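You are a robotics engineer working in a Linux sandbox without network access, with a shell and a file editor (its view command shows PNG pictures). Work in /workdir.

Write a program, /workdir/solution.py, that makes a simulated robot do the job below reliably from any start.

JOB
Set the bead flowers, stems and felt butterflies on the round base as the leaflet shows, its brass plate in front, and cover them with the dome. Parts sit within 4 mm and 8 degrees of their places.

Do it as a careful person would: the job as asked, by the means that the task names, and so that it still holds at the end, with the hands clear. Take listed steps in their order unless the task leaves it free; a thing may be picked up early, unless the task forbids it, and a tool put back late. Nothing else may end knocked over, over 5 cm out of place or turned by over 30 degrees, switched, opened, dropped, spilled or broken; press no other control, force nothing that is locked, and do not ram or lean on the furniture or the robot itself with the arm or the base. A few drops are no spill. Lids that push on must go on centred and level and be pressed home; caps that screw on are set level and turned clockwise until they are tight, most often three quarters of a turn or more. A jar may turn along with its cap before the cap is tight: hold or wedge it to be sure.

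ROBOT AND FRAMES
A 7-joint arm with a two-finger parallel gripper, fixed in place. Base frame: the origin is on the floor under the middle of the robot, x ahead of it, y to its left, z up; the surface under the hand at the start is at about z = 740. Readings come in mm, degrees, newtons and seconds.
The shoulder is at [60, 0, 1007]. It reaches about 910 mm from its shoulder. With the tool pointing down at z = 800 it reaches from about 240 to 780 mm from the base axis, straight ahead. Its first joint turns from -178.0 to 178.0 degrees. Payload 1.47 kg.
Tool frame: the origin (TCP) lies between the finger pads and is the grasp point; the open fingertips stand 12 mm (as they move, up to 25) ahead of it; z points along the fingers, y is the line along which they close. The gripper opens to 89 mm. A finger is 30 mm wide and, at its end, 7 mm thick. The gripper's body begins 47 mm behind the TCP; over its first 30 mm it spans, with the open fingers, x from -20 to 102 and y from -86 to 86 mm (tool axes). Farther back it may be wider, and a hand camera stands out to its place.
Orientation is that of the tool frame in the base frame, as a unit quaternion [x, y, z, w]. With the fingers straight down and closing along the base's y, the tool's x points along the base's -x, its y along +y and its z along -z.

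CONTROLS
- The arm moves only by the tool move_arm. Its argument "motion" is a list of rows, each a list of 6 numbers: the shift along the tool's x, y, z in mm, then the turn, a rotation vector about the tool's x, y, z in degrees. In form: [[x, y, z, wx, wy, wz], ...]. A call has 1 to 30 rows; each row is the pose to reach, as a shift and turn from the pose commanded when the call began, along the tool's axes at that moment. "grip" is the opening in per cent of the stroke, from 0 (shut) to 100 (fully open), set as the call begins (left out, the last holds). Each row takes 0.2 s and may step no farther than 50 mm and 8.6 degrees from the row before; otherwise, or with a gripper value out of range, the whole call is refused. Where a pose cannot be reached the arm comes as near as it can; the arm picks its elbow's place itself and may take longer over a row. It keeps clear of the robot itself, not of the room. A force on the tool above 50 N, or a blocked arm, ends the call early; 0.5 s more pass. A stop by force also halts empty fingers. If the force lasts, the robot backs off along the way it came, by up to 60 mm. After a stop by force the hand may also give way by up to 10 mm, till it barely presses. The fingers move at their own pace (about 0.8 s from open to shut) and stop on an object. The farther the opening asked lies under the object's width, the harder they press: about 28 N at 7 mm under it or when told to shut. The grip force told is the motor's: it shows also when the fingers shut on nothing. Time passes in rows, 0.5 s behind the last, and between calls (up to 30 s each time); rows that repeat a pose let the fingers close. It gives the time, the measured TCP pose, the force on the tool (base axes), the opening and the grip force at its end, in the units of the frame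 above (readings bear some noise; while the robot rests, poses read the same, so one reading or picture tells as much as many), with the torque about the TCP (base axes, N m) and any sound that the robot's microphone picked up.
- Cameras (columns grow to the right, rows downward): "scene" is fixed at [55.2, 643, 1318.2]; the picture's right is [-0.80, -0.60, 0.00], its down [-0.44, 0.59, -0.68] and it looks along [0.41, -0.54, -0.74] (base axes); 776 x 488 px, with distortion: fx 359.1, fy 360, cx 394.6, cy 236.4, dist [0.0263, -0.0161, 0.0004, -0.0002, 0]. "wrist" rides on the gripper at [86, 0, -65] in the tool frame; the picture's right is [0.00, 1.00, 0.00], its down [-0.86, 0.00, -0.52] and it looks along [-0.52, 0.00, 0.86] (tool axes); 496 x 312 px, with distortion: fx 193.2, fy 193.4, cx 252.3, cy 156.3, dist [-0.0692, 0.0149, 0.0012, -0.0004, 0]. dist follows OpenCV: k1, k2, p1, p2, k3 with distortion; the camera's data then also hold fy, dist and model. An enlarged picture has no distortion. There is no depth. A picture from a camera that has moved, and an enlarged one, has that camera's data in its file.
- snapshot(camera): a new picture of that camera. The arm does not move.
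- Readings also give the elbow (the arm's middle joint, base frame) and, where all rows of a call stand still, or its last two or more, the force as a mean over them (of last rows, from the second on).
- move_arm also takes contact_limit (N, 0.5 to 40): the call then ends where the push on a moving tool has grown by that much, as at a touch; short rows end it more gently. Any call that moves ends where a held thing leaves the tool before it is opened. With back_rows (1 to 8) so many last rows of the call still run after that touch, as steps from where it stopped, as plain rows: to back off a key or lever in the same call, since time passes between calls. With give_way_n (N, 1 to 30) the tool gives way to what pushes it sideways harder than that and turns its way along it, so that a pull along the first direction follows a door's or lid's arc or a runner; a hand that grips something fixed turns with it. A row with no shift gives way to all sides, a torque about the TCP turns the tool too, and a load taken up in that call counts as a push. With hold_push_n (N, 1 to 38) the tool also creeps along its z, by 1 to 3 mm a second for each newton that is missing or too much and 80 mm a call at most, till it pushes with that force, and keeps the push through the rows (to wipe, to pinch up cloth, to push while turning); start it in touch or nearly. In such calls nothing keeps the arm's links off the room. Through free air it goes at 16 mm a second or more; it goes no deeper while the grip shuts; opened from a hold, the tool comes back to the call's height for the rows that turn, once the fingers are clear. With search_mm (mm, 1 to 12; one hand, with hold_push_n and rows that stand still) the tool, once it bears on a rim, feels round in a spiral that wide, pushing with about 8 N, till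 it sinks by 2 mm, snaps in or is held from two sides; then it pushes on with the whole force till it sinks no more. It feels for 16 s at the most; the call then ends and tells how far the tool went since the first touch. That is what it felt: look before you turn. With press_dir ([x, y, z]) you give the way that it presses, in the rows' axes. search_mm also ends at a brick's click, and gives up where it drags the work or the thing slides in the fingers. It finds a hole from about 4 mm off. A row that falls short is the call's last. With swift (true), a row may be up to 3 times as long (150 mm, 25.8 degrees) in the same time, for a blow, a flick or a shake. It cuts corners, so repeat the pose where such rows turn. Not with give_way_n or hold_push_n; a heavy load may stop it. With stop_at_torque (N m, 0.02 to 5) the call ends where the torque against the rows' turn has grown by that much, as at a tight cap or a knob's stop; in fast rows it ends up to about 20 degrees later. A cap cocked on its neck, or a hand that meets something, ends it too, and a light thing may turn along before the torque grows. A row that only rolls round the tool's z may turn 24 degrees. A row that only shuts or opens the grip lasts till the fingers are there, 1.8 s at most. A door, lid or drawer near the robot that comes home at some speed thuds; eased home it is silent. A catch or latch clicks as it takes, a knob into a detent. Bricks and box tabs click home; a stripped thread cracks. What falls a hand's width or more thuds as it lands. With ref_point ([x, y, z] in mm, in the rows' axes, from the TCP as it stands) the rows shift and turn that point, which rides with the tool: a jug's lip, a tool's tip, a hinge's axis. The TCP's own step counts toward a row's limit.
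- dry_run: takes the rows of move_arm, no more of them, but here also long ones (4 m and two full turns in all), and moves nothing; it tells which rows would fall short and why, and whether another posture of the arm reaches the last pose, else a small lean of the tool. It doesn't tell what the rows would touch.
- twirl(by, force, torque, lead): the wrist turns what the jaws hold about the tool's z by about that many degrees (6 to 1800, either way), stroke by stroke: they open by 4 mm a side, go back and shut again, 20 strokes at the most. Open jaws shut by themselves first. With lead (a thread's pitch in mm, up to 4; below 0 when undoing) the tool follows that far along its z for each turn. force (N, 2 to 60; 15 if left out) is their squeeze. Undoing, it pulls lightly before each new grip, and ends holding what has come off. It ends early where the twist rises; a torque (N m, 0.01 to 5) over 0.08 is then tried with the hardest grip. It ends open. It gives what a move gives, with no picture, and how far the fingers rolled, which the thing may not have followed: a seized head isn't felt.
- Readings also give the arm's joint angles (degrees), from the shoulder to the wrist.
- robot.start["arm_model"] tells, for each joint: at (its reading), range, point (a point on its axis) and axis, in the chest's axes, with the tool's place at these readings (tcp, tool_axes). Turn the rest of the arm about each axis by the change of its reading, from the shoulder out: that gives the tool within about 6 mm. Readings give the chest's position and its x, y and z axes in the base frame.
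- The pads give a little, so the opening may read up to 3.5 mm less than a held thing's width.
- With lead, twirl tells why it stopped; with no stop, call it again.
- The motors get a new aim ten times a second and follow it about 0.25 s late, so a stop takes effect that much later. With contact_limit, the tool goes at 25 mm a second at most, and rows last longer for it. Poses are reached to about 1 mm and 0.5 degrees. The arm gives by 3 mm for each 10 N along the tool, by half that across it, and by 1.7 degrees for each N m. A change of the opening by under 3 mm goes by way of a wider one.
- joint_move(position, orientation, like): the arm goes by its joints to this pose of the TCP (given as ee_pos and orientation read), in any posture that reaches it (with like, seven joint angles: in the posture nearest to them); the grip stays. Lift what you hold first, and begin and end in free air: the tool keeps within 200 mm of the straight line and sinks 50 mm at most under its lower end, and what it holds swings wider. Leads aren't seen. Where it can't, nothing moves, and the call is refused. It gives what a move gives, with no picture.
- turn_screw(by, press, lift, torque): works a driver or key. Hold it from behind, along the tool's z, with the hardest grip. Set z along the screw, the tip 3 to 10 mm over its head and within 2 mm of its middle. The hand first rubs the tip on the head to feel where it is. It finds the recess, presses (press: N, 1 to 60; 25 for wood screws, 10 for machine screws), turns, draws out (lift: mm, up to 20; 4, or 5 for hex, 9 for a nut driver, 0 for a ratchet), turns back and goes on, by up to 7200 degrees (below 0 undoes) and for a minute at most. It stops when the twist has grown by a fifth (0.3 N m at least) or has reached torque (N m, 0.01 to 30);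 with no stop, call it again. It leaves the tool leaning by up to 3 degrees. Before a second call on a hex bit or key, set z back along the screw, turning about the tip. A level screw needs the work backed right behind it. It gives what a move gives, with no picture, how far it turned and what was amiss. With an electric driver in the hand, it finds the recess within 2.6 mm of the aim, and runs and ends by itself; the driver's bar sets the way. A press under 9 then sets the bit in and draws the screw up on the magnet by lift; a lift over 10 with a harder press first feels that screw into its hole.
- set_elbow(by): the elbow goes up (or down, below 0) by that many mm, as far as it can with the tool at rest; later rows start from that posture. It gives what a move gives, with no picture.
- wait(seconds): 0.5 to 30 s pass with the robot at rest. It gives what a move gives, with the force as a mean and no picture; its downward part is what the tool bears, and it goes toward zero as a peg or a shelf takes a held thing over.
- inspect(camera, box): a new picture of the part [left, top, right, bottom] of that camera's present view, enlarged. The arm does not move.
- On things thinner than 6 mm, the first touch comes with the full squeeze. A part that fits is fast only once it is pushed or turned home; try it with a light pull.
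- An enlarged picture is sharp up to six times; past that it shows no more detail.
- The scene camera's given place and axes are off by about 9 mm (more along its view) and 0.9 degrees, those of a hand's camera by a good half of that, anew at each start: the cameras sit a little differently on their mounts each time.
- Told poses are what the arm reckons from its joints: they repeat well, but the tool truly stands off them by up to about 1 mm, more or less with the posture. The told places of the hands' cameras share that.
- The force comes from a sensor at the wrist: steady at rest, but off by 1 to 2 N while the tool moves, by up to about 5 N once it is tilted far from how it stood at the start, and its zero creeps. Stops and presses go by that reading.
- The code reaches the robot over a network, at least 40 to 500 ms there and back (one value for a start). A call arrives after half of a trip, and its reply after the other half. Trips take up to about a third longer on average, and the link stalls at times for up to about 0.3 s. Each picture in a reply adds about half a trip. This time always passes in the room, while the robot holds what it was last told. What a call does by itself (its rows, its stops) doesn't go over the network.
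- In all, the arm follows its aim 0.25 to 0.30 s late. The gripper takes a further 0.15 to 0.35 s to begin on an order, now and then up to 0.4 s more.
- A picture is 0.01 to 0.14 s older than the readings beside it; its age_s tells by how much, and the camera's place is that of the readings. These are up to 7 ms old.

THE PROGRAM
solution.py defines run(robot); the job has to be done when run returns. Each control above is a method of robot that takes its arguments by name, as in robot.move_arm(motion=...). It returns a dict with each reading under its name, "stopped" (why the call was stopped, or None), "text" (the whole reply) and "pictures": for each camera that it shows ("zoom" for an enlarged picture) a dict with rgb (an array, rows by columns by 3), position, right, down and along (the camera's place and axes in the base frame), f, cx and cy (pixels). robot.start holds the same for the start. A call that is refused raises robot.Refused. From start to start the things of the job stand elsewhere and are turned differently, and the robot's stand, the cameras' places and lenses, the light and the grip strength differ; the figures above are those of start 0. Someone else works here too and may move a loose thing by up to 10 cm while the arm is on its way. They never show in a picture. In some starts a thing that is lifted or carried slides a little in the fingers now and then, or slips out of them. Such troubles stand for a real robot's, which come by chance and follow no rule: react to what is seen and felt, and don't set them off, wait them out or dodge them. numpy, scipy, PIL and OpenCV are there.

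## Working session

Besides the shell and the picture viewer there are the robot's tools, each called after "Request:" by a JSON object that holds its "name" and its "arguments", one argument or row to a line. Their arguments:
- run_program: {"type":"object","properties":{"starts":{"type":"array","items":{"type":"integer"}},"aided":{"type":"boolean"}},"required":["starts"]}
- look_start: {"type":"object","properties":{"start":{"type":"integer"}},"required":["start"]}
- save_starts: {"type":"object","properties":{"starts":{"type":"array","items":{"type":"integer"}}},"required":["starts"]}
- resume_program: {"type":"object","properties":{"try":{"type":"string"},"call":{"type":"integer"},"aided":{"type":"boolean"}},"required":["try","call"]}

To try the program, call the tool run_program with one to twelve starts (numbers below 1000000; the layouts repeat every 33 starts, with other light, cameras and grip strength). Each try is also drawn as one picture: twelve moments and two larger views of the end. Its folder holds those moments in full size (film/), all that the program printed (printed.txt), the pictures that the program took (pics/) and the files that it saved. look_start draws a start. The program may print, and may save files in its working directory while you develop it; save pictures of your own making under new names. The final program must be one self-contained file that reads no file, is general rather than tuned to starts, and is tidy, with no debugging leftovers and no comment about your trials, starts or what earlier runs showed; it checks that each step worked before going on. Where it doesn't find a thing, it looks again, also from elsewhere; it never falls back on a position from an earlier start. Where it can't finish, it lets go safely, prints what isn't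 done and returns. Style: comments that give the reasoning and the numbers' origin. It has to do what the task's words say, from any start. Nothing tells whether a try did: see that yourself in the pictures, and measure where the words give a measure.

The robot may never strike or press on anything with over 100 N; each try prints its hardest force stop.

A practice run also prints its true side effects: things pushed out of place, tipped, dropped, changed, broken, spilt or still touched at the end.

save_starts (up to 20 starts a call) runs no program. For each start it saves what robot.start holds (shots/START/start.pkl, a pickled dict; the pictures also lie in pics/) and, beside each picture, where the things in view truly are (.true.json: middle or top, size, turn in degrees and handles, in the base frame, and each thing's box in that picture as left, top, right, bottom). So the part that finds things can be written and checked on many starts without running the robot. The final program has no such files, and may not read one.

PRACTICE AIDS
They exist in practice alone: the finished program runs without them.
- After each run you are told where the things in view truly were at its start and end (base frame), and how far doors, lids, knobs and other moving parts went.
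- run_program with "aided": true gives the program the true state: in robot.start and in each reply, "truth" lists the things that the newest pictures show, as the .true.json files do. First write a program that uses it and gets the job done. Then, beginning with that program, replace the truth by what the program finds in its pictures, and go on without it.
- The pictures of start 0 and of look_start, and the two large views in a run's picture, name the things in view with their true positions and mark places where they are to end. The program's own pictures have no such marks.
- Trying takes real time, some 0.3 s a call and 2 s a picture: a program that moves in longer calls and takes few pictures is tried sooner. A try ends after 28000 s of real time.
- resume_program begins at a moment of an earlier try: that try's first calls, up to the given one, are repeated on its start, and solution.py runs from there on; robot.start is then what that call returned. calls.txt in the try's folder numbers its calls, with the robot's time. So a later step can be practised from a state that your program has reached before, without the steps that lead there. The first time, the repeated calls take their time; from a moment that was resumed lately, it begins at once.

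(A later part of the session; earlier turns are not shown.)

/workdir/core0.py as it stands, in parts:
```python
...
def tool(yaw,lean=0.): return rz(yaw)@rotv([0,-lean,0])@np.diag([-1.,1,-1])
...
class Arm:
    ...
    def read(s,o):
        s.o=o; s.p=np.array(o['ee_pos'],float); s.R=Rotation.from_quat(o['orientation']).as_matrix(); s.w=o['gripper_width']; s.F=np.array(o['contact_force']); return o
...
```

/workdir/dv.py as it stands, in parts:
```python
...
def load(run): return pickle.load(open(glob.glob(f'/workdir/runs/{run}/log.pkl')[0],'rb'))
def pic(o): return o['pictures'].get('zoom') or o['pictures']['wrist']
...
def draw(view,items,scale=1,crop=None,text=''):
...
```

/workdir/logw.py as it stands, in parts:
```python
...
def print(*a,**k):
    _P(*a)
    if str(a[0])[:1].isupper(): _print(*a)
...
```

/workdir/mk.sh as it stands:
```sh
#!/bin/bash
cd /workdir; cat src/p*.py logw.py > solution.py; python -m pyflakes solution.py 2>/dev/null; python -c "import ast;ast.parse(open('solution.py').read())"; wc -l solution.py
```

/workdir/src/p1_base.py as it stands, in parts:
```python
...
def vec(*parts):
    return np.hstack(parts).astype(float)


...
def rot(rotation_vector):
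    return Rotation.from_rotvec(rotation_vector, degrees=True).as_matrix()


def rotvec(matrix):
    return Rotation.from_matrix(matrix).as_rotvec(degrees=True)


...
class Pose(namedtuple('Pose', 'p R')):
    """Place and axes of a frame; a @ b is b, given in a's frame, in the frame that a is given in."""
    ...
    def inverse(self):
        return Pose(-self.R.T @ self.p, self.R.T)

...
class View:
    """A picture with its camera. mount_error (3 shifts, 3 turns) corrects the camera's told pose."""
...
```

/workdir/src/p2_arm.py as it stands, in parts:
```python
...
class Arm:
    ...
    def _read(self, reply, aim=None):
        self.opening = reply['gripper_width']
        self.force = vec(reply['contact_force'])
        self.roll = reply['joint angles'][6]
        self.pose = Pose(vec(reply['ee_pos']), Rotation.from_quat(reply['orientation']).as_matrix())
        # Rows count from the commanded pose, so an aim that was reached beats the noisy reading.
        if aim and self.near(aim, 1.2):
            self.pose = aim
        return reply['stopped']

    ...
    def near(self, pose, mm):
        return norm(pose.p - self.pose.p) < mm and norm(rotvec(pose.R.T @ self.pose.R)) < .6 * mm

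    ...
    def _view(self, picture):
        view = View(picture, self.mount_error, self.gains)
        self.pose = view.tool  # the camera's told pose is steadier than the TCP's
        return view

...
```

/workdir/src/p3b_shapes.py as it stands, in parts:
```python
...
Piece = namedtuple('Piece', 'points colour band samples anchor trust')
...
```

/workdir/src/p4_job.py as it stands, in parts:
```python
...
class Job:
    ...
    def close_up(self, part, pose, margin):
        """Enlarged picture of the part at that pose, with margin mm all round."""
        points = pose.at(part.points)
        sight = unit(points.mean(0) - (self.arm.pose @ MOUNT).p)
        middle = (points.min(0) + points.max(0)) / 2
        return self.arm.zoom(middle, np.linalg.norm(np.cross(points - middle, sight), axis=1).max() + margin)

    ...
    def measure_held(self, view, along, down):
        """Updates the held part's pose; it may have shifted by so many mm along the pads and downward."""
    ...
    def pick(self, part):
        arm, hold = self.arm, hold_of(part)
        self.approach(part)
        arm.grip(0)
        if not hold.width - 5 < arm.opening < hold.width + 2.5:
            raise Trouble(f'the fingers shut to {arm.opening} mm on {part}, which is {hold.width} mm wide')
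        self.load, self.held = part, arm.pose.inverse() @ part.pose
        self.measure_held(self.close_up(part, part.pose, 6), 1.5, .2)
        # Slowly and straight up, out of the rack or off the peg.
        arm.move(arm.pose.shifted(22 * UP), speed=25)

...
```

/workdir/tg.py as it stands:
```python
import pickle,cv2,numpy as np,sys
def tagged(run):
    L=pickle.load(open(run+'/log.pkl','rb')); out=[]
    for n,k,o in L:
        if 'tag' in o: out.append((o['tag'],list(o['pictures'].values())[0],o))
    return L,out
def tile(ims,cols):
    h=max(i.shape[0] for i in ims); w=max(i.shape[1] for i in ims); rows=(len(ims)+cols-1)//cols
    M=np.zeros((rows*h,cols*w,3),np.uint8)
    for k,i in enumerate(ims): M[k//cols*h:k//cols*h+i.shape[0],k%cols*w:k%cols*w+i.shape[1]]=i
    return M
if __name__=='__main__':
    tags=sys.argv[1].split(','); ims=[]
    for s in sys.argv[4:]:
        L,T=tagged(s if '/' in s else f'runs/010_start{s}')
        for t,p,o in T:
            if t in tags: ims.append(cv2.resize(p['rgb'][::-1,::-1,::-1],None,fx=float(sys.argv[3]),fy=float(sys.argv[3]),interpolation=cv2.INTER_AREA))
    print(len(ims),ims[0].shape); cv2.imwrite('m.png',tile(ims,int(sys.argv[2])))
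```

Request:
{"name": "run_program", "arguments": {
  "starts": [0],
  "aided": true
}}

```text
start 0: the program ran to its end; ended at 150 s after 86 calls; force stops 0; side effects: none; picture: runs/011_start0/film.png
truly, at the start (base frame, mm): round walnut base middle [449.0, 414.0, 765.0], turned -45.0 degrees; red bead flower middle [498.0, 159.0, 765.0], turned -45.0 degrees; yellow bead flower middle [544.0, 113.0, 765.0], turned -45.0 degrees; pink bead flower middle [436.0, 213.0, 765.0], turned -139.0 degrees; short brass stem middle [201.0, 456.0, 776.0], turned -45.0 degrees; orange felt butterfly middle [283.0, 658.0, 781.0], turned -45.0 degrees; medium brass stem middle [163.0, 495.0, 788.0], turned -45.0 degrees; blue felt butterfly middle [251.0, 541.0, 781.0], turned -45.0 degrees; long brass stem middle [240.0, 417.0, 800.0], turned -45.0 degrees; purple felt butterfly middle [364.0, 576.0, 781.0], turned -45.0 degrees; clear display dome middle [622.0, 248.0, 831.0], turned -45.0 degrees; grey bead board middle [414.0, 378.0, 757.0], turned -45.0 degrees; dome display leaflet middle [587.0, 593.0, 873.0], turned -44.0 degrees
truly, at the end (base frame, mm): round walnut base middle [449.0, 414.0, 765.0], turned -45.0 degrees; red bead flower middle [412.0, 376.0, 780.0], turned -16.0 degrees; yellow bead flower middle [439.0, 474.0, 780.0], turned -2.0 degrees; pink bead flower middle [458.0, 256.0, 761.0], turned -129.0 degrees; short brass stem middle [201.0, 456.0, 776.0], turned -45.0 degrees; orange felt butterfly middle [283.0, 658.0, 781.0], turned -45.0 degrees; medium brass stem middle [163.0, 495.0, 788.0], turned -45.0 degrees; blue felt butterfly middle [251.0, 541.0, 781.0], turned -45.0 degrees; long brass stem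 middle [240.0, 417.0, 800.0], turned -45.0 degrees; purple felt butterfly middle [364.0, 576.0, 781.0], turned -45.0 degrees; clear display dome middle [622.0, 248.0, 831.0], turned -45.0 degrees; grey bead board middle [414.0, 378.0, 757.0], turned -45.0 degrees; dome display leaflet middle [587.0, 593.0, 873.0], turned -44.0 degrees
Not done: a move ended early (stopped in row 9: the held thing left the tool; the commanded pose is now the measured one)
```

```bash
cd /workdir && cut -c1-190 runs/011_start0/trace.txt | grep -v "pic$"
```

```text
  [1] move 2 t=1.1 p=[450.7, 272.9, 1062.3] F=[0.0, 0.2, -0.2] w=88.8 j=[34, -1, 1, 102, 0, 79, -145] grip=100.0 
  [2] join 0 t=3.7 p=[411.6, 393.3, 1049.9] F=[-0.2, -0.1, -0.1] w=88.8 j=[39, 16, 7, 82, 5, 89, -137] 
  [5] move 8 t=7.5 p=[350.0, 393.6, 930.2] F=[-0.1, 0.2, 0.5] w=88.8 j=[46, -2, 12, 131, -22, 40, -118] 
  [7] move 18 t=12.3 p=[459.7, 395.9, 939.8] F=[0.0, 0.0, -0.4] w=88.8 j=[32, 17, 7, 102, 21, 60, -94] 
  [9] move 19 t=17.4 p=[454.9, 404.2, 945.1] F=[-0.4, 0.3, -0.2] w=88.8 j=[52, 11, -4, 111, -10, 46, 41] 
  [10] move 19 t=22.1 p=[449.4, 413.4, 950.1] F=[0.2, -0.5, -0.1] w=88.8 j=[60, 27, -14, 83, 0, 78, 140] 
  [12] move 16 t=26.6 p=[504.6, 390.4, 939.5] F=[-0.1, 0.3, 0.1] w=88.8 j=[39, 32, -4, 78, 15, 79, 55] 
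  [14] move 15 t=30.8 p=[421.5, 384.2, 941.2] F=[0.1, 0.1, -0.3] w=88.8 j=[42, 12, 6, 106, -1, 61, 0] 
cal [-0.73 -1.17  7.24 -0.1   0.2  -0.27] [448.89 413.73 779.73] -44.81 0.062
  [16] move 6 t=33.5 p=[462.2, 429.3, 1049.4] F=[0.5, 0.0, -0.5] w=88.8 j=[42, 15, 6, 86, -2, 71, 2] 
survey the pink flower 0.82 [437.  212.6 750. ]
survey the dome 0.82 [622.6 249.1 750. ]
survey the orange butterfly 0.71 [284.  656.4 764. ]
survey the blue butterfly 0.71 [252.3 540.2 764. ]
survey the yellow flower 0.71 [545.7 113.  750. ]
survey the purple butterfly 0.7 [365.1 575.8 764. ]
survey the red flower 0.69 [499.9 158.4 750. ]
survey the medium stem 0.51 [163.2 493.3 750. ]
survey the long stem 0.44 [240.4 416.9 750. ]
survey the short stem 0.44 [202.  454.8 750. ]
grip the red flower 2.05 60 0
  [25] move 15 t=52.8 p=[487.6, 304.9, 1049.0] F=[0.1, 0.4, 0.2] w=45.6 j=[41, 9, -4, 93, -3, 78, 74] grip=51.8 
  [26] move 15 t=56.6 p=[511.7, 180.6, 1048.6] F=[0.0, 0.1, 0.0] w=45.6 j=[34, 2, -12, 101, 1, 77, 142] grip=51.8 
  [27] move 9 t=59.1 p=[510.6, 180.5, 846.8] F=[-0.3, 0.2, -0.5] w=45.6 j=[36, 13, -15, 122, 5, 46, 138] 
see the red flower 0.87 [498.7 159.4 750. ] 0.1
  [29] move 4 t=61.1 p=[499.6, 159.6, 820.7] F=[-0.1, -0.2, -0.1] w=45.6 j=[35, 13, -16, 128, 5, 40, 136] 
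  [30] move 8 t=63.5 p=[499.3, 159.5, 792.5] F=[-0.3, 0.5, 0.0] w=45.6 j=[35, 16, -15, 129, 7, 35, 135] contact_limit=4 
two the red flower 0.72 [498.91 159.16 749.49] 1.3 2.7
  [32] move 2 t=65.0 p=[498.9, 160.6, 791.7] F=[-0.2, 0.4, 0.1] w=45.6 j=[35, 16, -15, 129, 7, 35, 135] 
  [33] move 1 t=66.5 p=[498.8, 160.6, 791.6] F=[-0.1, 0.5, 0.0] w=30.0 j=[35, 16, -15, 129, 7, 35, 135] grip=0.0 
held the red flower 0.57 moved [-0.68  0.33  0.  ] rot [-0.1  1.1 -0. ]
  [35] move 7 t=69.1 p=[498.7, 160.1, 814.6] F=[-0.3, 0.1, -0.5] w=30.0 j=[35, 13, -15, 129, 5, 38, 136] 
  [36] move 4 t=70.8 p=[498.7, 160.3, 876.7] F=[-0.2, 0.1, -0.3] w=30.0 j=[36, 6, -16, 126, 2, 48, 139] 
  [37] move 10 t=73.5 p=[412.5, 376.6, 876.3] F=[-0.3, 0.1, -0.2] w=30.0 j=[48, 14, -2, 115, 4, 51, 136] 
  [38] move 2 t=74.7 p=[411.8, 375.8, 878.0] F=[0.1, 0.2, -0.7] w=30.0 j=[48, 14, -2, 116, 3, 50, 137] 
base 0.67 [-0.6  0.2 -0. ] 0.8
  [40] move 4 t=76.6 p=[412.4, 375.8, 831.6] F=[-0.1, -0.1, -0.1] w=30.0 j=[48, 18, -2, 118, 3, 43, 136] 
held the red flower 0.77 moved [0.67 0.14 0.33] rot [ 0.5 -1.6 -0. ]
hole red 1.69 [0.46 0.46 0.  ]
  [42] move 2 t=78.2 p=[411.3, 377.7, 825.5] F=[-0.4, -0.1, -0.2] w=30.0 j=[49, 19, -2, 117, 2, 44, 138] 
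  [43] move 7 t=80.3 p=[411.9, 376.8, 817.3] F=[-0.7, 0.7, 0.1] w=30.0 j=[49, 20, -2, 117, 2, 43, 138] contact_limit=3 
  [44] move 7 t=82.5 p=[411.9, 377.0, 806.3] F=[-2.0, 2.3, 0.8] w=30.0 j=[49, 22, -2, 117, 2, 41, 138] contact_limit=6 
lower the red flower 0 0.0 [-2.   2.3  0.8]
  [45] move 1 t=83.8 p=[412.2, 376.6, 805.8] F=[-0.3, 0.0, 0.1] w=39.6 j=[49, 22, -2, 117, 2, 41, 138] grip=45.0 
  [46] move 6 t=85.8 p=[411.9, 376.7, 831.0] F=[-0.1, 0.1, -0.3] w=39.6 j=[49, 19, -2, 117, 2, 44, 138] 
  [48] move 4 t=87.6 p=[413.9, 416.3, 866.5] F=[0.0, 0.1, -0.4] w=39.6 j=[51, 21, -1, 107, 1, 52, 141] 
check the red flower 0.87 [-0.2 -0.3 -0.3] [-0.3 -0.5 -0. ]
grip the yellow flower 1.62 45 0
  [50] move 4 t=91.8 p=[414.1, 416.6, 913.9] F=[0.1, 0.1, -0.2] w=39.6 j=[51, 17, -1, 104, 1, 59, 142] 
  [51] move 13 t=95.1 p=[562.7, 130.1, 914.3] F=[-0.3, 0.2, -0.1] w=45.6 j=[31, 13, -18, 110, 4, 57, 146] grip=51.8 
  [52] move 5 t=96.9 p=[562.3, 129.7, 847.5] F=[-0.2, -0.1, 0.3] w=45.6 j=[30, 18, -17, 115, 7, 48, 145] 
see the yellow flower 0.95 [545.  112.8 750. ] 0.0
  [54] move 4 t=98.8 p=[544.8, 114.3, 820.9] F=[0.0, 0.1, 0.0] w=45.6 j=[29, 18, -17, 121, 8, 42, 143] 
  [55] move 8 t=101.2 p=[544.3, 112.4, 791.8] F=[-0.1, 0.2, -0.3] w=45.6 j=[31, 22, -19, 122, 10, 38, 141] contact_limit=4 
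two the yellow flower 0.8 [544.55 113.23 749.78] 0.6 2.2
  [57] move 2 t=102.7 p=[545.5, 113.1, 792.0] F=[-0.1, 0.2, 0.4] w=45.6 j=[31, 22, -18, 122, 11, 38, 140] 
  [58] move 1 t=104.7 p=[545.4, 113.2, 792.2] F=[-0.1, 0.8, 0.7] w=30.7 j=[31, 22, -18, 122, 11, 38, 140] grip=0.0 
held the yellow flower 0.62 moved [-0.5   0.03 -0.  ] rot [-0.   0.4 -0. ]
  [60] move 7 t=107.2 p=[545.8, 113.3, 814.8] F=[0.1, 0.3, -0.4] w=30.7 j=[32, 19, -19, 121, 9, 41, 141] 
  [61] move 6 t=109.4 p=[545.6, 113.0, 913.5] F=[-0.4, 0.0, -0.4] w=30.7 j=[33, 9, -21, 116, 4, 56, 145] 
  [62] move 14 t=113.0 p=[439.1, 474.7, 913.6] F=[0.1, -0.1, 0.4] w=30.7 j=[52, 28, -1, 88, 1, 63, 143] 
  [63] move 4 t=114.6 p=[438.8, 474.0, 877.9] F=[0.2, 0.1, 0.3] w=30.7 j=[52, 30, -1, 91, 1, 58, 143] 
base 0.85 [ 0.3  0.  -0. ] -0.7
  [65] move 4 t=116.6 p=[438.1, 474.3, 831.8] F=[-0.4, 0.1, 0.1] w=30.7 j=[52, 34, -1, 93, 1, 52, 143] 
held the yellow flower 0.74 moved [ 0.15 -0.55 -0.04] rot [-0.8 -0.3  0. ]
hole yellow 1.49 [-0.1  -0.29  0.  ]
  [67] move 2 t=118.1 p=[438.6, 474.4, 825.9] F=[0.1, 0.3, 0.1] w=30.7 j=[52, 35, -1, 92, 1, 53, 143] 
  [68] move 7 t=120.3 p=[438.7, 474.2, 818.2] F=[-0.2, 0.0, 0.3] w=30.7 j=[52, 36, -1, 92, 1, 52, 143] contact_limit=3 
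  [69] move 7 t=122.5 p=[438.8, 474.2, 807.4] F=[0.0, -0.1, 0.3] w=30.7 j=[52, 37, -1, 92, 1, 51, 143] contact_limit=6 
lower the yellow flower 0 0.0 [ 0.  -0.1  0.3]
  [70] move 1 t=124.0 p=[438.9, 474.3, 807.4] F=[0.1, 0.1, 0.3] w=40.8 j=[52, 37, -1, 92, 1, 51, 143] grip=45.8 
  [71] move 6 t=126.1 p=[438.4, 474.0, 831.8] F=[0.1, 0.1, 0.3] w=40.8 j=[52, 34, -1, 92, 1, 54, 143] 
  [73] move 4 t=128.0 p=[439.7, 514.0, 866.8] F=[-0.2, 0.2, -0.4] w=40.8 j=[54, 39, -1, 79, 1, 63, 145] 
check the yellow flower 0.88 [ 0.5  0.1 -0.2] [-0.5  0.6  0. ]
grip the pink flower 1.61 60 0
  [75] move 11 t=135.3 p=[449.2, 233.6, 865.6] F=[0.0, 0.0, -0.3] w=45.6 j=[43, 5, -12, 129, 2, 46, 149] grip=51.8 
  [76] move 2 t=136.4 p=[448.9, 235.0, 847.3] F=[-0.1, -0.3, 0.0] w=45.6 j=[43, 7, -12, 130, 2, 43, 150] 
see the pink flower 0.9 [436.5 212.6 750. ] 0.1
  [78] move 4 t=138.3 p=[436.8, 212.7, 820.7] F=[0.1, 0.4, 0.2] w=45.6 j=[42, 7, -12, 136, 2, 38, 148] 
  [79] move 8 t=140.7 p=[436.6, 212.8, 792.9] F=[0.1, 0.1, 0.1] w=45.6 j=[41, 11, -12, 136, 4, 33, 147] contact_limit=4 
two the pink flower 0.97 [436.58 212.88 749.74] 0.4 -1.7
  [81] move 2 t=142.2 p=[436.6, 212.8, 792.9] F=[0.4, 0.1, 0.0] w=45.6 j=[41, 11, -12, 137, 4, 32, 147] 
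  [82] move 1 t=143.8 p=[436.4, 212.7, 792.8] F=[0.3, 0.2, 0.1] w=30.5 j=[41, 11, -12, 137, 4, 32, 147] grip=0.0 
held the pink flower 0.83 moved [-0.36 -0.44 -0.01] rot [-0.8  0.4 -0. ]
  [84] move 7 t=146.3 p=[436.4, 212.7, 814.7] F=[0.1, 0.1, -0.3] w=30.5 j=[42, 8, -12, 136, 2, 36, 148] 
  [85] move 4 t=148.0 p=[436.4, 212.8, 877.4] F=[0.2, 0.0, -0.4] w=30.5 j=[41, 0, -12, 133, 0, 47, 150] 
  [86] move 9 t=150.3 p=[497.2, 367.1, 877.7] F=[0.9, 0.8, 0.1] w=0.0 j=[45, 24, -6, 100, 4, 56, 144] stopped in row 9: the held thing left the tool; the commanded pose is now the measured o
     TEXT time: 150.3 | ee_pos: [497.2, 367.1, 877.7] | orientation: [-0.6, 0.8, 0.005, -0.003] | contact_force: [0.9, 0.8, 0.1] | wrist_torque: [-0.09, 0.09, 0.01] | gripper_width: 0.0 | gr
Not done: a move ended early (stopped in row 9: the held thing left the tool; the commanded pose is now the measured one)
```

View /workdir/runs/011_start0/film.png

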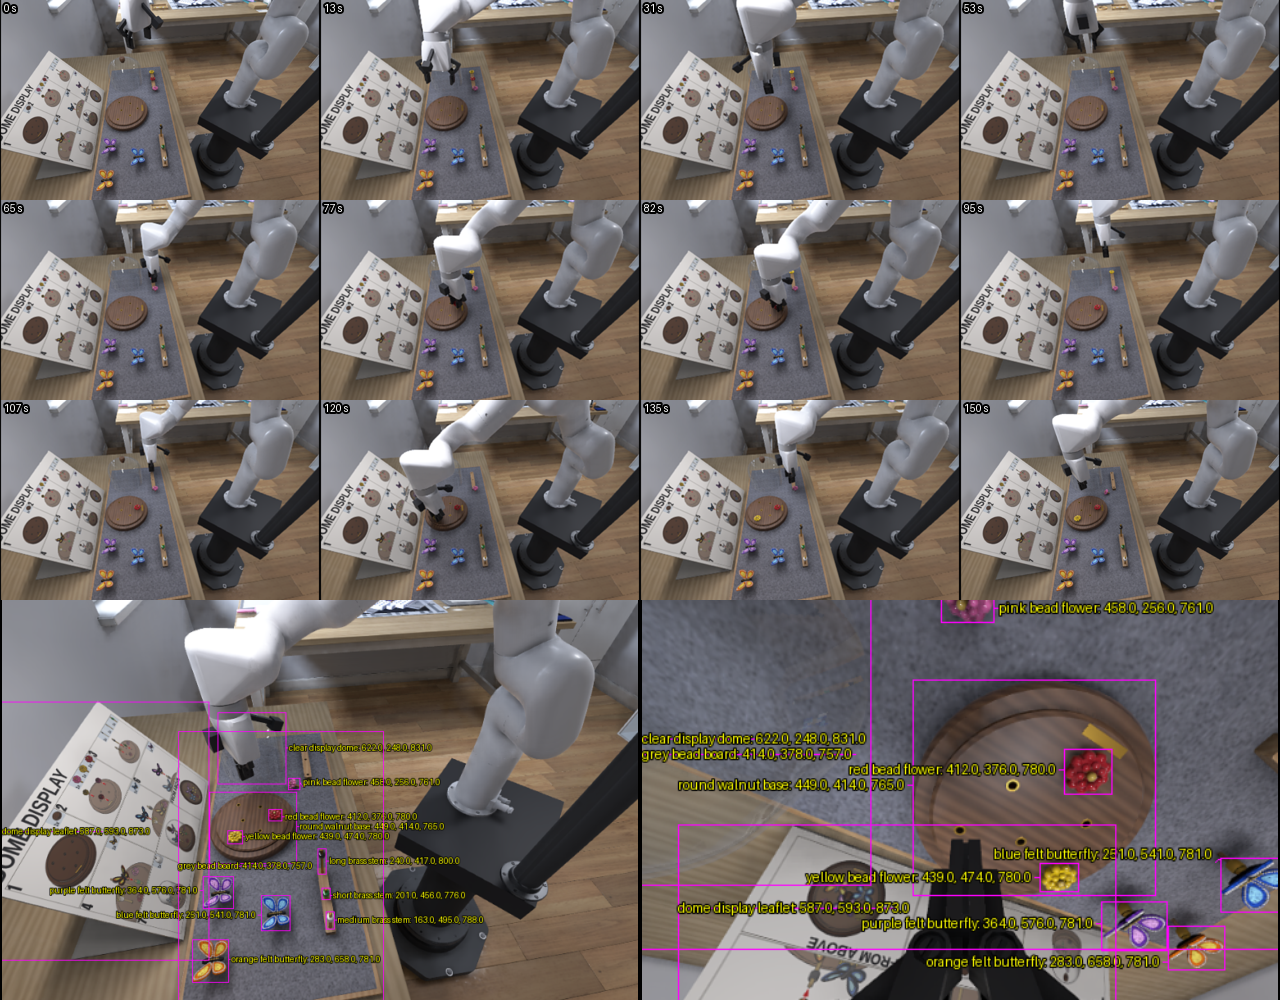

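```bash
cd /workdir && cat > t8.py <<'E'
from dv import *
L=load(sys.argv[1]); o=L[0][2]; P=lambda o:Pose(vec(o['ee_pos']),Rotation.from_quat(o['orientation']).as_matrix())
cmd=P(o)
for i,(n,k,o) in enumerate(L[1:],1):
    if n=='move_arm':
        r=vec(k['motion'][-1]); cmd=cmd@Pose(r[:3],rot(r[3:]))
        if o['stopped']: cmd=P(o)
        last=(P(o).p-cmd.p).round(1)
    elif n=='joint_move': cmd=Pose(vec(k['position']),Rotation.from_quat(k['orientation']).as_matrix()); last=0
    elif n in('inspect','snapshot'):
        t=View(pic(o)).tool; print(i,last,(t.p-cmd.p).round(2),rotvec(t.R@cmd.R.T).round(2))
print([t for t in L[-1][2]['truth'] if 'pink' in t['name']]); print(L[-1][2]['text'][:900])
E
python t8.py 011_start0
```

```text
3 0 [-0.46 -0.06 -0.32] [ 0.07 -0.1  -0.1 ]
4 0 [ 0.45  0.34 -0.  ] [ 0.09 -0.11 -0.12]
6 [-0.6  0.4  0.1] [-0.16  0.21 -0.01] [ 0.03 -0.12  0.06]
8 [-0.4 -0.3  0. ] [-0.05  0.04  0.13] [ 0.02 -0.2   0.08]
11 [ 0.1 -0.1  0.2] [ 0.24 -0.17  0.25] [-0.13 -0.25  0.24]
13 [0.6 0.2 0. ] [ 0.49  0.05 -0.33] [-0.13 -0.19 -0.06]
15 [ 0.  -0.   0.6] [ 0.37 -0.61  0.34] [ 0.28 -0.06  0.05]
17 [-0.2 -0.1  0. ] [ 0.24 -0.54 -0.28] [-0.09 -0.28  0.1 ]
18 [-0.2 -0.1  0. ] [ 0.24 -0.62 -0.38] [-0.08 -0.28  0.1 ]
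19 [-0.2 -0.1  0. ] [ 0.23 -0.63 -0.38] [-0.09 -0.28  0.09]
20 [-0.2 -0.1  0. ] [ 0.23 -0.63 -0.47] [-0.09 -0.28  0.09]
21 [-0.2 -0.1  0. ] [ 0.23 -0.63 -0.47] [-0.09 -0.28  0.09]
22 [-0.2 -0.1  0. ] [ 0.23 -0.63 -0.37] [-0.09 -0.28  0.09]
23 [-0.2 -0.1  0. ] [ 0.23 -0.63 -0.37] [-0.09 -0.28  0.09]
24 [-0.2 -0.1  0. ] [ 0.23 -0.63 -0.38] [-0.09 -0.28  0.09]
28 [-0.2 -0.4 -0.4] [-0.14 -0.27 -0.21] [-0.01  0.22  0.04]
31 [ 0.2 -0.3 -0.1] [ 0.47 -0.15 -0.01] [0.   0.01 0.07]
34 [ 0.5  0.4 -0.3] [ 0.47  0.18 -0.54] [ 0.02 -0.21  0.09]
39 [0.2 0.  0.6] [ 0.41 -0.08  0.44] [0.03 0.1  0.1 ]
41 [ 0.8 -0.3 -0.1] [ 1.13 -0.2  -0.17] [-0.09 -0.06  0.15]
47 [0.  0.2 0. ] [ 0.26 -0.03  0.05] [ 0.01 -0.04  0.14]
49 [ 0.1 -0.1  0.5] [ 0.41 -0.2  -0.05] [ 0.   -0.04  0.16]
53 [ 0.1 -0.7  0.1] [ 0.56 -0.94 -0.02] [-0.22 -0.01  0.25]
56 [-0.2  0.1 -0.1] [-0.05  0.03 -0.18] [-0.04  0.08 -0.08]
59 [ 0.4  0.2 -0.2] [ 0.52  0.49 -0.22] [ 0.01 -0.19  0.07]
64 [-0.  -0.1  0.2] [ 0.12 -0.01  0.22] [0.3  0.07 0.07]
66 [-0.4  0.1 -0.1] [ 0.32  0.24 -0.18] [0.21 0.04 0.07]
72 [ 0.2 -0.  -0.2] [ 0.33  0.12 -0.05] [-0.25 -0.04  0.05]
74 [-0.1  0.2 -0.4] [ 0.5   0.08 -0.35] [-0.26 -0.05  0.08]
77 [-0.   0.4 -0.4] [ 0.46 -0.07 -0.45] [0.05 0.03 0.01]
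80 [0.5 0.1 0. ] [ 0.5  -0.27 -0.4 ] [-0.13  0.16  0.03]
83 [ 0.5 -0.2  0.2] [ 0.57 -0.22  0.18] [ 0.02 -0.14  0.06]
[{'name': 'pink bead flower', 'centre': [458.0, 256.0, 761.0], 'size': [31.0, 31.0, 31.0], 'yaw': -129.0, 'tilt': 55, 'foot_top_z': [738.0, 783.0]}]
time: 150.3
ee_pos: [497.2, 367.1, 877.7]
orientation: [-0.6, 0.8, 0.005, -0.003]
contact_force: [0.9, 0.8, 0.1]
wrist_torque: [-0.09, 0.09, 0.01]
gripper_width: 0.0
gripper_force: 22.4
joint angles: [44.7, 24.4, -5.7, 99.7, 3.6, 56.4, 143.8]
elbow: [184.0, 115.0, 1252.2]
joints allow a turn about the tool's z of: [40.0, -350.0]
chest position: [0.4, 0.4, 1007.0]
chest axes: [[1.0, 0.0002, -0.0003], [-0.0002, 1.0, -0.0002], [0.0003, 0.0002, 1.0]]
heard: thud
stopped in row 9: the held thing left the tool; the commanded pose is now the measured one
```

```bash
cd /workdir && python - <<'E'
s=open('src/p2_arm.py').read()
s=s.replace("""        self.pose = view.tool  # the camera's told pose is steadier than the TCP's
""","""        # The camera's told pose is steadier than the TCP's. But each move misses anew by some 0.3 mm,
        # so only a part of this miss tells of the commanded pose.
        off, share = self.pose.inverse() @ view.tool, .35 if self.near(view.tool, 2) else 1
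        self.pose = self.pose @ Pose(share * off.p, rot(share * rotvec(off.R)))
""").replace("self.near(aim, 1.2)","self.near(aim, 2)")
open('src/p2_arm.py','w').write(s)
s=open('src/p4_job.py').read()
s=s.replace("""        self.load, self.held = part, arm.pose.inverse() @ part.pose
        self.measure_held(self.close_up(part, part.pose, 6), 1.5, .2)
""","""        view = self.close_up(part, part.pose, 6)
        self.load, self.held = part, view.tool.inverse() @ part.pose
        self.measure_held(view, 1.5, .2)
""")
open('src/p4_job.py','w').write(s)
E
./mk.sh; cat > tr.sh <<'E'
#!/bin/bash
# tr.sh run [pattern]: the program's notes, plus stops
cd /workdir/runs; grep -E "^[a-zA-Z]|stopped|TEXT|Error|File" $1*/trace.txt | grep -v "^survey" | cut -c1-170
E
chmod +x tr.sh
```

```text
1284 solution.py
```

Request:
{"name": "run_program", "arguments": {
  "starts": [5],
  "aided": true
}}

```text
start 5: the program ran to its end; ended at 348 s after 231 calls; force stops 0; side effects: dome fly blue is still touched; picture: runs/012_start5/film.png
truly, at the start (base frame, mm): round walnut base middle [414.0, 378.0, 765.0], turned -45.0 degrees; red bead flower middle [463.0, 124.0, 765.0], turned -45.0 degrees; yellow bead flower middle [509.0, 78.0, 765.0], turned -45.0 degrees; pink bead flower middle [417.0, 170.0, 765.0], turned -45.0 degrees; short brass stem middle [166.0, 421.0, 776.0], turned -45.0 degrees; orange felt butterfly middle [247.0, 622.0, 781.0], turned -45.0 degrees; medium brass stem middle [127.0, 460.0, 788.0], turned -45.0 degrees; blue felt butterfly middle [216.0, 506.0, 781.0], turned -45.0 degrees; long brass stem middle [205.0, 382.0, 800.0], turned -45.0 degrees; purple felt butterfly middle [329.0, 541.0, 781.0], turned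 -45.0 degrees; clear display dome middle [587.0, 212.0, 831.0], turned -45.0 degrees; grey bead board middle [378.0, 343.0, 757.0], turned -45.0 degrees; dome display leaflet middle [552.0, 569.0, 873.0], turned -42.0 degrees
truly, at the end (base frame, mm): round walnut base middle [414.0, 378.0, 765.0], turned -45.0 degrees; red bead flower middle [376.0, 341.0, 780.0], turned -18.0 degrees; yellow bead flower middle [403.0, 439.0, 780.0], turned -1.0 degrees; pink bead flower middle [474.0, 368.0, 780.0], turned -30.0 degrees; short brass stem middle [427.0, 340.0, 790.0], turned -63.0 degrees; orange felt butterfly middle [427.0, 340.0, 822.0], turned -45.0 degrees; medium brass stem middle [376.0, 391.0, 802.0], turned -79.0 degrees; blue felt butterfly middle [374.0, 390.0, 857.0], turned -45.0 degrees; long brass stem middle [431.0, 393.0, 815.0], turned -72.0 degrees; purple felt butterfly middle [329.0, 541.0, 781.0], turned -45.0 degrees; clear display dome middle [587.0, 212.0, 831.0], turned -45.0 degrees; grey bead board middle [378.0, 343.0, 757.0], turned -45.0 degrees; dome display leaflet middle [552.0, 569.0, 873.0], turned -42.0 degrees
Not done: the blue butterfly does not go in
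```

```bash
cd /workdir && ./tr.sh 012 | tail -n +2 | cut -c1-130; cat > vf.py <<'E'
"""vf.py run who-filter first last : overlays of fits"""
from dv import *
run=glob.glob(f'runs/{sys.argv[1]}*')[0]; L=pickle.load(open(run+'/log.pkl','rb')); F=pickle.load(open(run+'/fits.pkl','rb')); ims={}
a,b=int(sys.argv[3]),int(sys.argv[4]); sc=float(sys.argv[5]) if len(sys.argv)>5 else 1.
for who,shape,p0,p1,views in F:
    if sys.argv[2]!='all' and who not in sys.argv[2].split(','): continue
    for call,(args,kw) in views:
        if a<=call<=b: ims.setdefault(call,[args,[],who])[1].append(([Piece(*p) for p in shape],Pose(*p1)))
out=[draw(View(pic(L[c][2]),*args),items[-3:],sc,None,f'{c} {who}') for c,(args,items,who) in sorted(ims.items())]
print(len(out)); cv2.imwrite('m.png',tile(out[:16],min(4 if sc<=1 else 3,len(out))))
E
python vf.py 012 measure_held,measure_stem 175 240; tail -32 runs/012_start5/trace.txt | grep "\[" | grep -v pic | cut -c1-150
```

```text
grip the red flower 2.04 60 0
see the red flower 0.92 [462.9 123.8 750. ] 0.2
two the red flower 0.71 [463.15 123.56 749.57] 1.4 2.6
held the red flower 0.6 moved [-0.04  0.43  0.02] rot [-0.1  0.9 -0. ]
base 0.74 [-0.8  0.5 -0. ] 0.4
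held the red flower 0.87 moved [ 0.5  -0.06  1.3 ] rot [ 0.4 -1.1  0. ]
hole red 1.68 [0.16 0.58 0.  ]
lower the red flower 0 0.0 [0.  0.8 0.3]
check the red flower 0.83 [-0.7 -0.  -0.1] [-0.4 -0.9 -0. ]
grip the yellow flower 1.6 45 0
see the yellow flower 0.95 [509.   77.7 750. ] 0.1
two the yellow flower 0.8 [508.6   77.69 750.44] 0.5 1.5
held the yellow flower 0.67 moved [-0.3   0.05  0.  ] rot [-0.2  0.2  0. ]
base 0.82 [ 0.6 -0.4 -0. ] -0.9
held the yellow flower 0.74 moved [ 0.11 -0.83  0.06] rot [-1.2 -0.2 -0. ]
hole yellow 1.58 [-0.09 -0.43  0.  ]
lower the yellow flower 0 0.0 [ 0.5  0.2 -0.1]
check the yellow flower 0.87 [ 0.3  0.5 -0.4] [-0.5  0.5 -0. ]
grip the pink flower 1.62 60 0
see the pink flower 0.92 [416.6 169.9 750. ] 0.1
two the pink flower 0.75 [416.41 169.32 750.68] 0.3 -0.1
held the pink flower 0.67 moved [-0.57  0.09  0.02] rot [ 0.   1.4 -0. ]
base 0.78 [ 0.7 -0.5 -0. ] 0.1
held the pink flower 0.83 moved [0.56 0.18 0.21] rot [ 0.3 -1.4 -0. ]
hole pink 1.54 [0.13 0.02 0.  ]
lower the pink flower 0 0.0 [ 0.3  0.2 -0.1]
check the pink flower 0.84 [ 0.3  1.4 -0.9] [-0.6 -0.1  0. ]
grip the short stem 1.65 -255 0
see the short stem 0.49 [165.6 421.3 750. ] 0.3
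two the short stem 0.59 [165.42 421.19 750.1 ] 0.4 -1.1
held the short stem 0.52 moved [-1.19  0.08  0.01] rot [0.2 1.3 0. ]
base 0.79 [-0.6 -0.7 -0. ] -0.2
held the short stem 0.85 moved [ 0.96 -0.24  0.28] rot [-0.2 -1.6 -0. ]
hole short 1.68 [ 0.3  -0.12  0.  ]
lower the short stem 0 0.0 [0.2 0.3 0.1]
check the short stem 0.42 [-0.1 -0.3  0.4] [ 2.4 -0.8 -0. ]
grip the medium stem 1.65 -240 0
see the medium stem 0.74 [126.2 460.3 750. ] 0.7
two the medium stem 0.57 [124.86 462.59 750.73] 3.2 2.0
held the medium stem 0.69 moved [4.66 0.27 0.43] rot [-0.1 -4.4 -0. ]
base 0.8 [-1.4  0.4 -0. ] 0.6
held the medium stem 0.76 moved [-7.57 -0.28 -0.69] rot [-0.3  7.3  0. ]
hole medium 0.39 [-0.09  0.06  0.  ]
lower the medium stem 0 0.0 [ 0.1 -0.3 -0.1]
check the medium stem 0.58 [-0.2  0.   0.4] [1.1 0.  0. ]
found the long stem 0.43 [203.7 381.2 750. ]
grip the long stem 1.63 -120 0
see the long stem 0.85 [203.1 378.8 750. ] 1.5
two the long stem 0.85 [203.05 378.51 749.49] 1.6 -3.8
held the long stem 0.88 moved [-0.3   0.04 -0.  ] rot [-0.4 -0.2 -0. ]
base 0.68 [-0.4 -0.1 -0. ] 0.4
held the long stem 0.87 moved [-2.7  -0.33  0.74] rot [-0.2  1.9 -0. ]
hole long 0.87 [-0.27 -0.46  0.  ]
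lower the long stem 0 0.0 [ 0.2  0.2 -0.2]
check the long stem 0.76 [ 4.4 -1.6  1.5] [1.2 3.5 0. ]
grip the orange butterfly 3.94 45 22
see the orange butterfly 0.84 [247.7 621.8 764. ] 0.2
two the orange butterfly 0.82 [247.57 621.97 764.44] 0.8 -45.0
held the orange butterfly 0.81 moved [ 0.4  -0.06 -0.36] rot [-0.4 -0.7 -0.2]
base 0.65 [ 0.8 -0.2 -0. ] 0.2
stem the short stem 0.43 [0.18 0.11 0.39]
held the orange butterfly 0.81 moved [-0.1   0.05 -0.09] rot [0.  0.4 0.1]
stem the short stem 0.51 [0.32 0.   0.35]
lower the orange butterfly 0 0.0 [ 0.4  0.7 -0.5]
check the orange butterfly 0.84 [ 0.5  0.6 -0.9] [ 0.6 -0.5 -0.1]
grip the blue butterfly 2.91 45 22
see the blue butterfly 0.83 [215.5 505.2 764. ] 0.2
two the blue butterfly 0.82 [215.66 505.52 763.94] 0.8 -45.0
held the blue butterfly 0.83 moved [ 0.9   0.71 -0.49] rot [ 1.1 -1.3 -0.6]
base 0.62 [-0.1 -0.8 -0. ] -0.8
stem the medium stem 0.66 [0.05 0.21 0.43]
held the blue butterfly 0.84 moved [-0.14 -0.05 -0.04] rot [-0.1  0.3 -0.1]
stem the medium stem 0.88 [0.05 0.24 0.46]
  [219] move 7 t=333.6 p=[381.1, 396.5, 881.1] F=[0.4, 0.5, 0.3] w=61.6 j=[-5, 7, 55, 135, -23, 22, -156] contact_limit=3 stopped 
lower the blue butterfly 0 9.37 [0.4 0.5 0.3]
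held the blue butterfly 0.84 moved [ 0.03 -0.01 -0.02] rot [0.1 0.  0.2]
stem the medium stem 0.89 [-0.01  0.14  0.47]
  [223] move 7 t=338.3 p=[380.6, 395.9, 880.9] F=[0.5, 0.1, 0.1] w=61.6 j=[-5, 7, 55, 135, -24, 22, -156] contact_limit=3 stopped 
lower the blue butterfly 1 9.09 [0.5 0.1 0.1]
held the blue butterfly 0.84 moved [0.02 0.02 0.01] rot [-0.   0.  -0.1]
stem the medium stem 0.87 [-0.08  0.18  0.46]
  [227] move 7 t=343.1 p=[380.6, 395.0, 881.0] F=[0.3, 0.3, 0.2] w=61.6 j=[-6, 7, 56, 136, -22, 21, -157] contact_limit=3 stopped 
lower the blue butterfly 2 9.23 [0.3 0.3 0.2]
held the blue butterfly 0.84 moved [ 0.02 -0.01 -0.01] rot [-0.  0. -0.]
stem the medium stem 0.88 [-0.14  0.24  0.45]
  [231] move 7 t=347.8 p=[380.5, 395.9, 880.9] F=[0.5, 0.4, -0.4] w=61.6 j=[-5, 7, 56, 135, -24, 22, -156] contact_limit=3 stopped
lower the blue butterfly 3 9.1 [ 0.5  0.4 -0.4]
Not done: the blue butterfly does not go in
9
base 0.62 [-0.1 -0.8 -0. ] -0.8
stem the medium stem 0.66 [0.05 0.21 0.43]
  [216] move 4 t=330.1 p=[380.5, 395.9, 892.4] F=[0.3, 0.3, -0.6] w=61.6 j=[-6, 4, 58, 135, -17, 23, -161] 
held the blue butterfly 0.84 moved [-0.14 -0.05 -0.04] rot [-0.1  0.3 -0.1]
stem the medium stem 0.88 [0.05 0.24 0.46]
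  [218] move 2 t=331.4 p=[380.5, 395.8, 885.7] F=[0.1, 0.3, -0.5] w=61.6 j=[-6, 6, 56, 135, -20, 23, -158] 
  [219] move 7 t=333.6 p=[381.1, 396.5, 881.1] F=[0.4, 0.5, 0.3] w=61.6 j=[-5, 7, 55, 135, -23, 22, -156] contact_limit=3 stopped in row 7: the force 
lower the blue butterfly 0 9.37 [0.4 0.5 0.3]
  [220] move 2 t=334.7 p=[380.1, 394.9, 892.7] F=[0.6, 0.5, -0.6] w=61.6 j=[-7, 4, 58, 135, -17, 22, -161] 
held the blue butterfly 0.84 moved [ 0.03 -0.01 -0.02] rot [0.1 0.  0.2]
stem the medium stem 0.89 [-0.01  0.14  0.47]
  [222] move 2 t=336.0 p=[380.1, 395.0, 885.2] F=[0.2, 0.1, -0.6] w=61.6 j=[-6, 6, 56, 136, -21, 22, -158] 
  [223] move 7 t=338.3 p=[380.6, 395.9, 880.9] F=[0.5, 0.1, 0.1] w=61.6 j=[-5, 7, 55, 135, -24, 22, -156] contact_limit=3 stopped in row 7: the force 
lower the blue butterfly 1 9.09 [0.5 0.1 0.1]
  [224] move 2 t=339.3 p=[379.9, 394.1, 892.2] F=[0.2, 0.3, -0.6] w=61.6 j=[-8, 4, 58, 136, -16, 22, -162] 
held the blue butterfly 0.84 moved [0.02 0.02 0.01] rot [-0.   0.  -0.1]
stem the medium stem 0.87 [-0.08  0.18  0.46]
  [226] move 2 t=340.7 p=[380.1, 395.5, 885.7] F=[0.3, 0.4, -0.6] w=61.6 j=[-6, 6, 57, 136, -20, 22, -159] 
  [227] move 7 t=343.1 p=[380.6, 395.0, 881.0] F=[0.3, 0.3, 0.2] w=61.6 j=[-6, 7, 56, 136, -22, 21, -157] contact_limit=3 stopped in row 7: the force 
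lower the blue butterfly 2 9.23 [0.3 0.3 0.2]
  [228] move 2 t=344.2 p=[380.0, 395.9, 892.5] F=[0.1, 0.2, -0.6] w=61.6 j=[-7, 4, 58, 135, -18, 23, -160] 
held the blue butterfly 0.84 moved [ 0.02 -0.01 -0.01] rot [-0.  0. -0.]
stem the medium stem 0.88 [-0.14  0.24  0.45]
  [230] move 2 t=345.5 p=[379.9, 395.5, 885.4] F=[0.0, 0.5, -0.3] w=61.6 j=[-6, 6, 57, 135, -21, 22, -158] 
  [231] move 7 t=347.8 p=[380.5, 395.9, 880.9] F=[0.5, 0.4, -0.4] w=61.6 j=[-5, 7, 56, 135, -24, 22, -156] contact_limit=3 stopped in row 7: the force
lower the blue butterfly 3 9.1 [ 0.5  0.4 -0.4]
```

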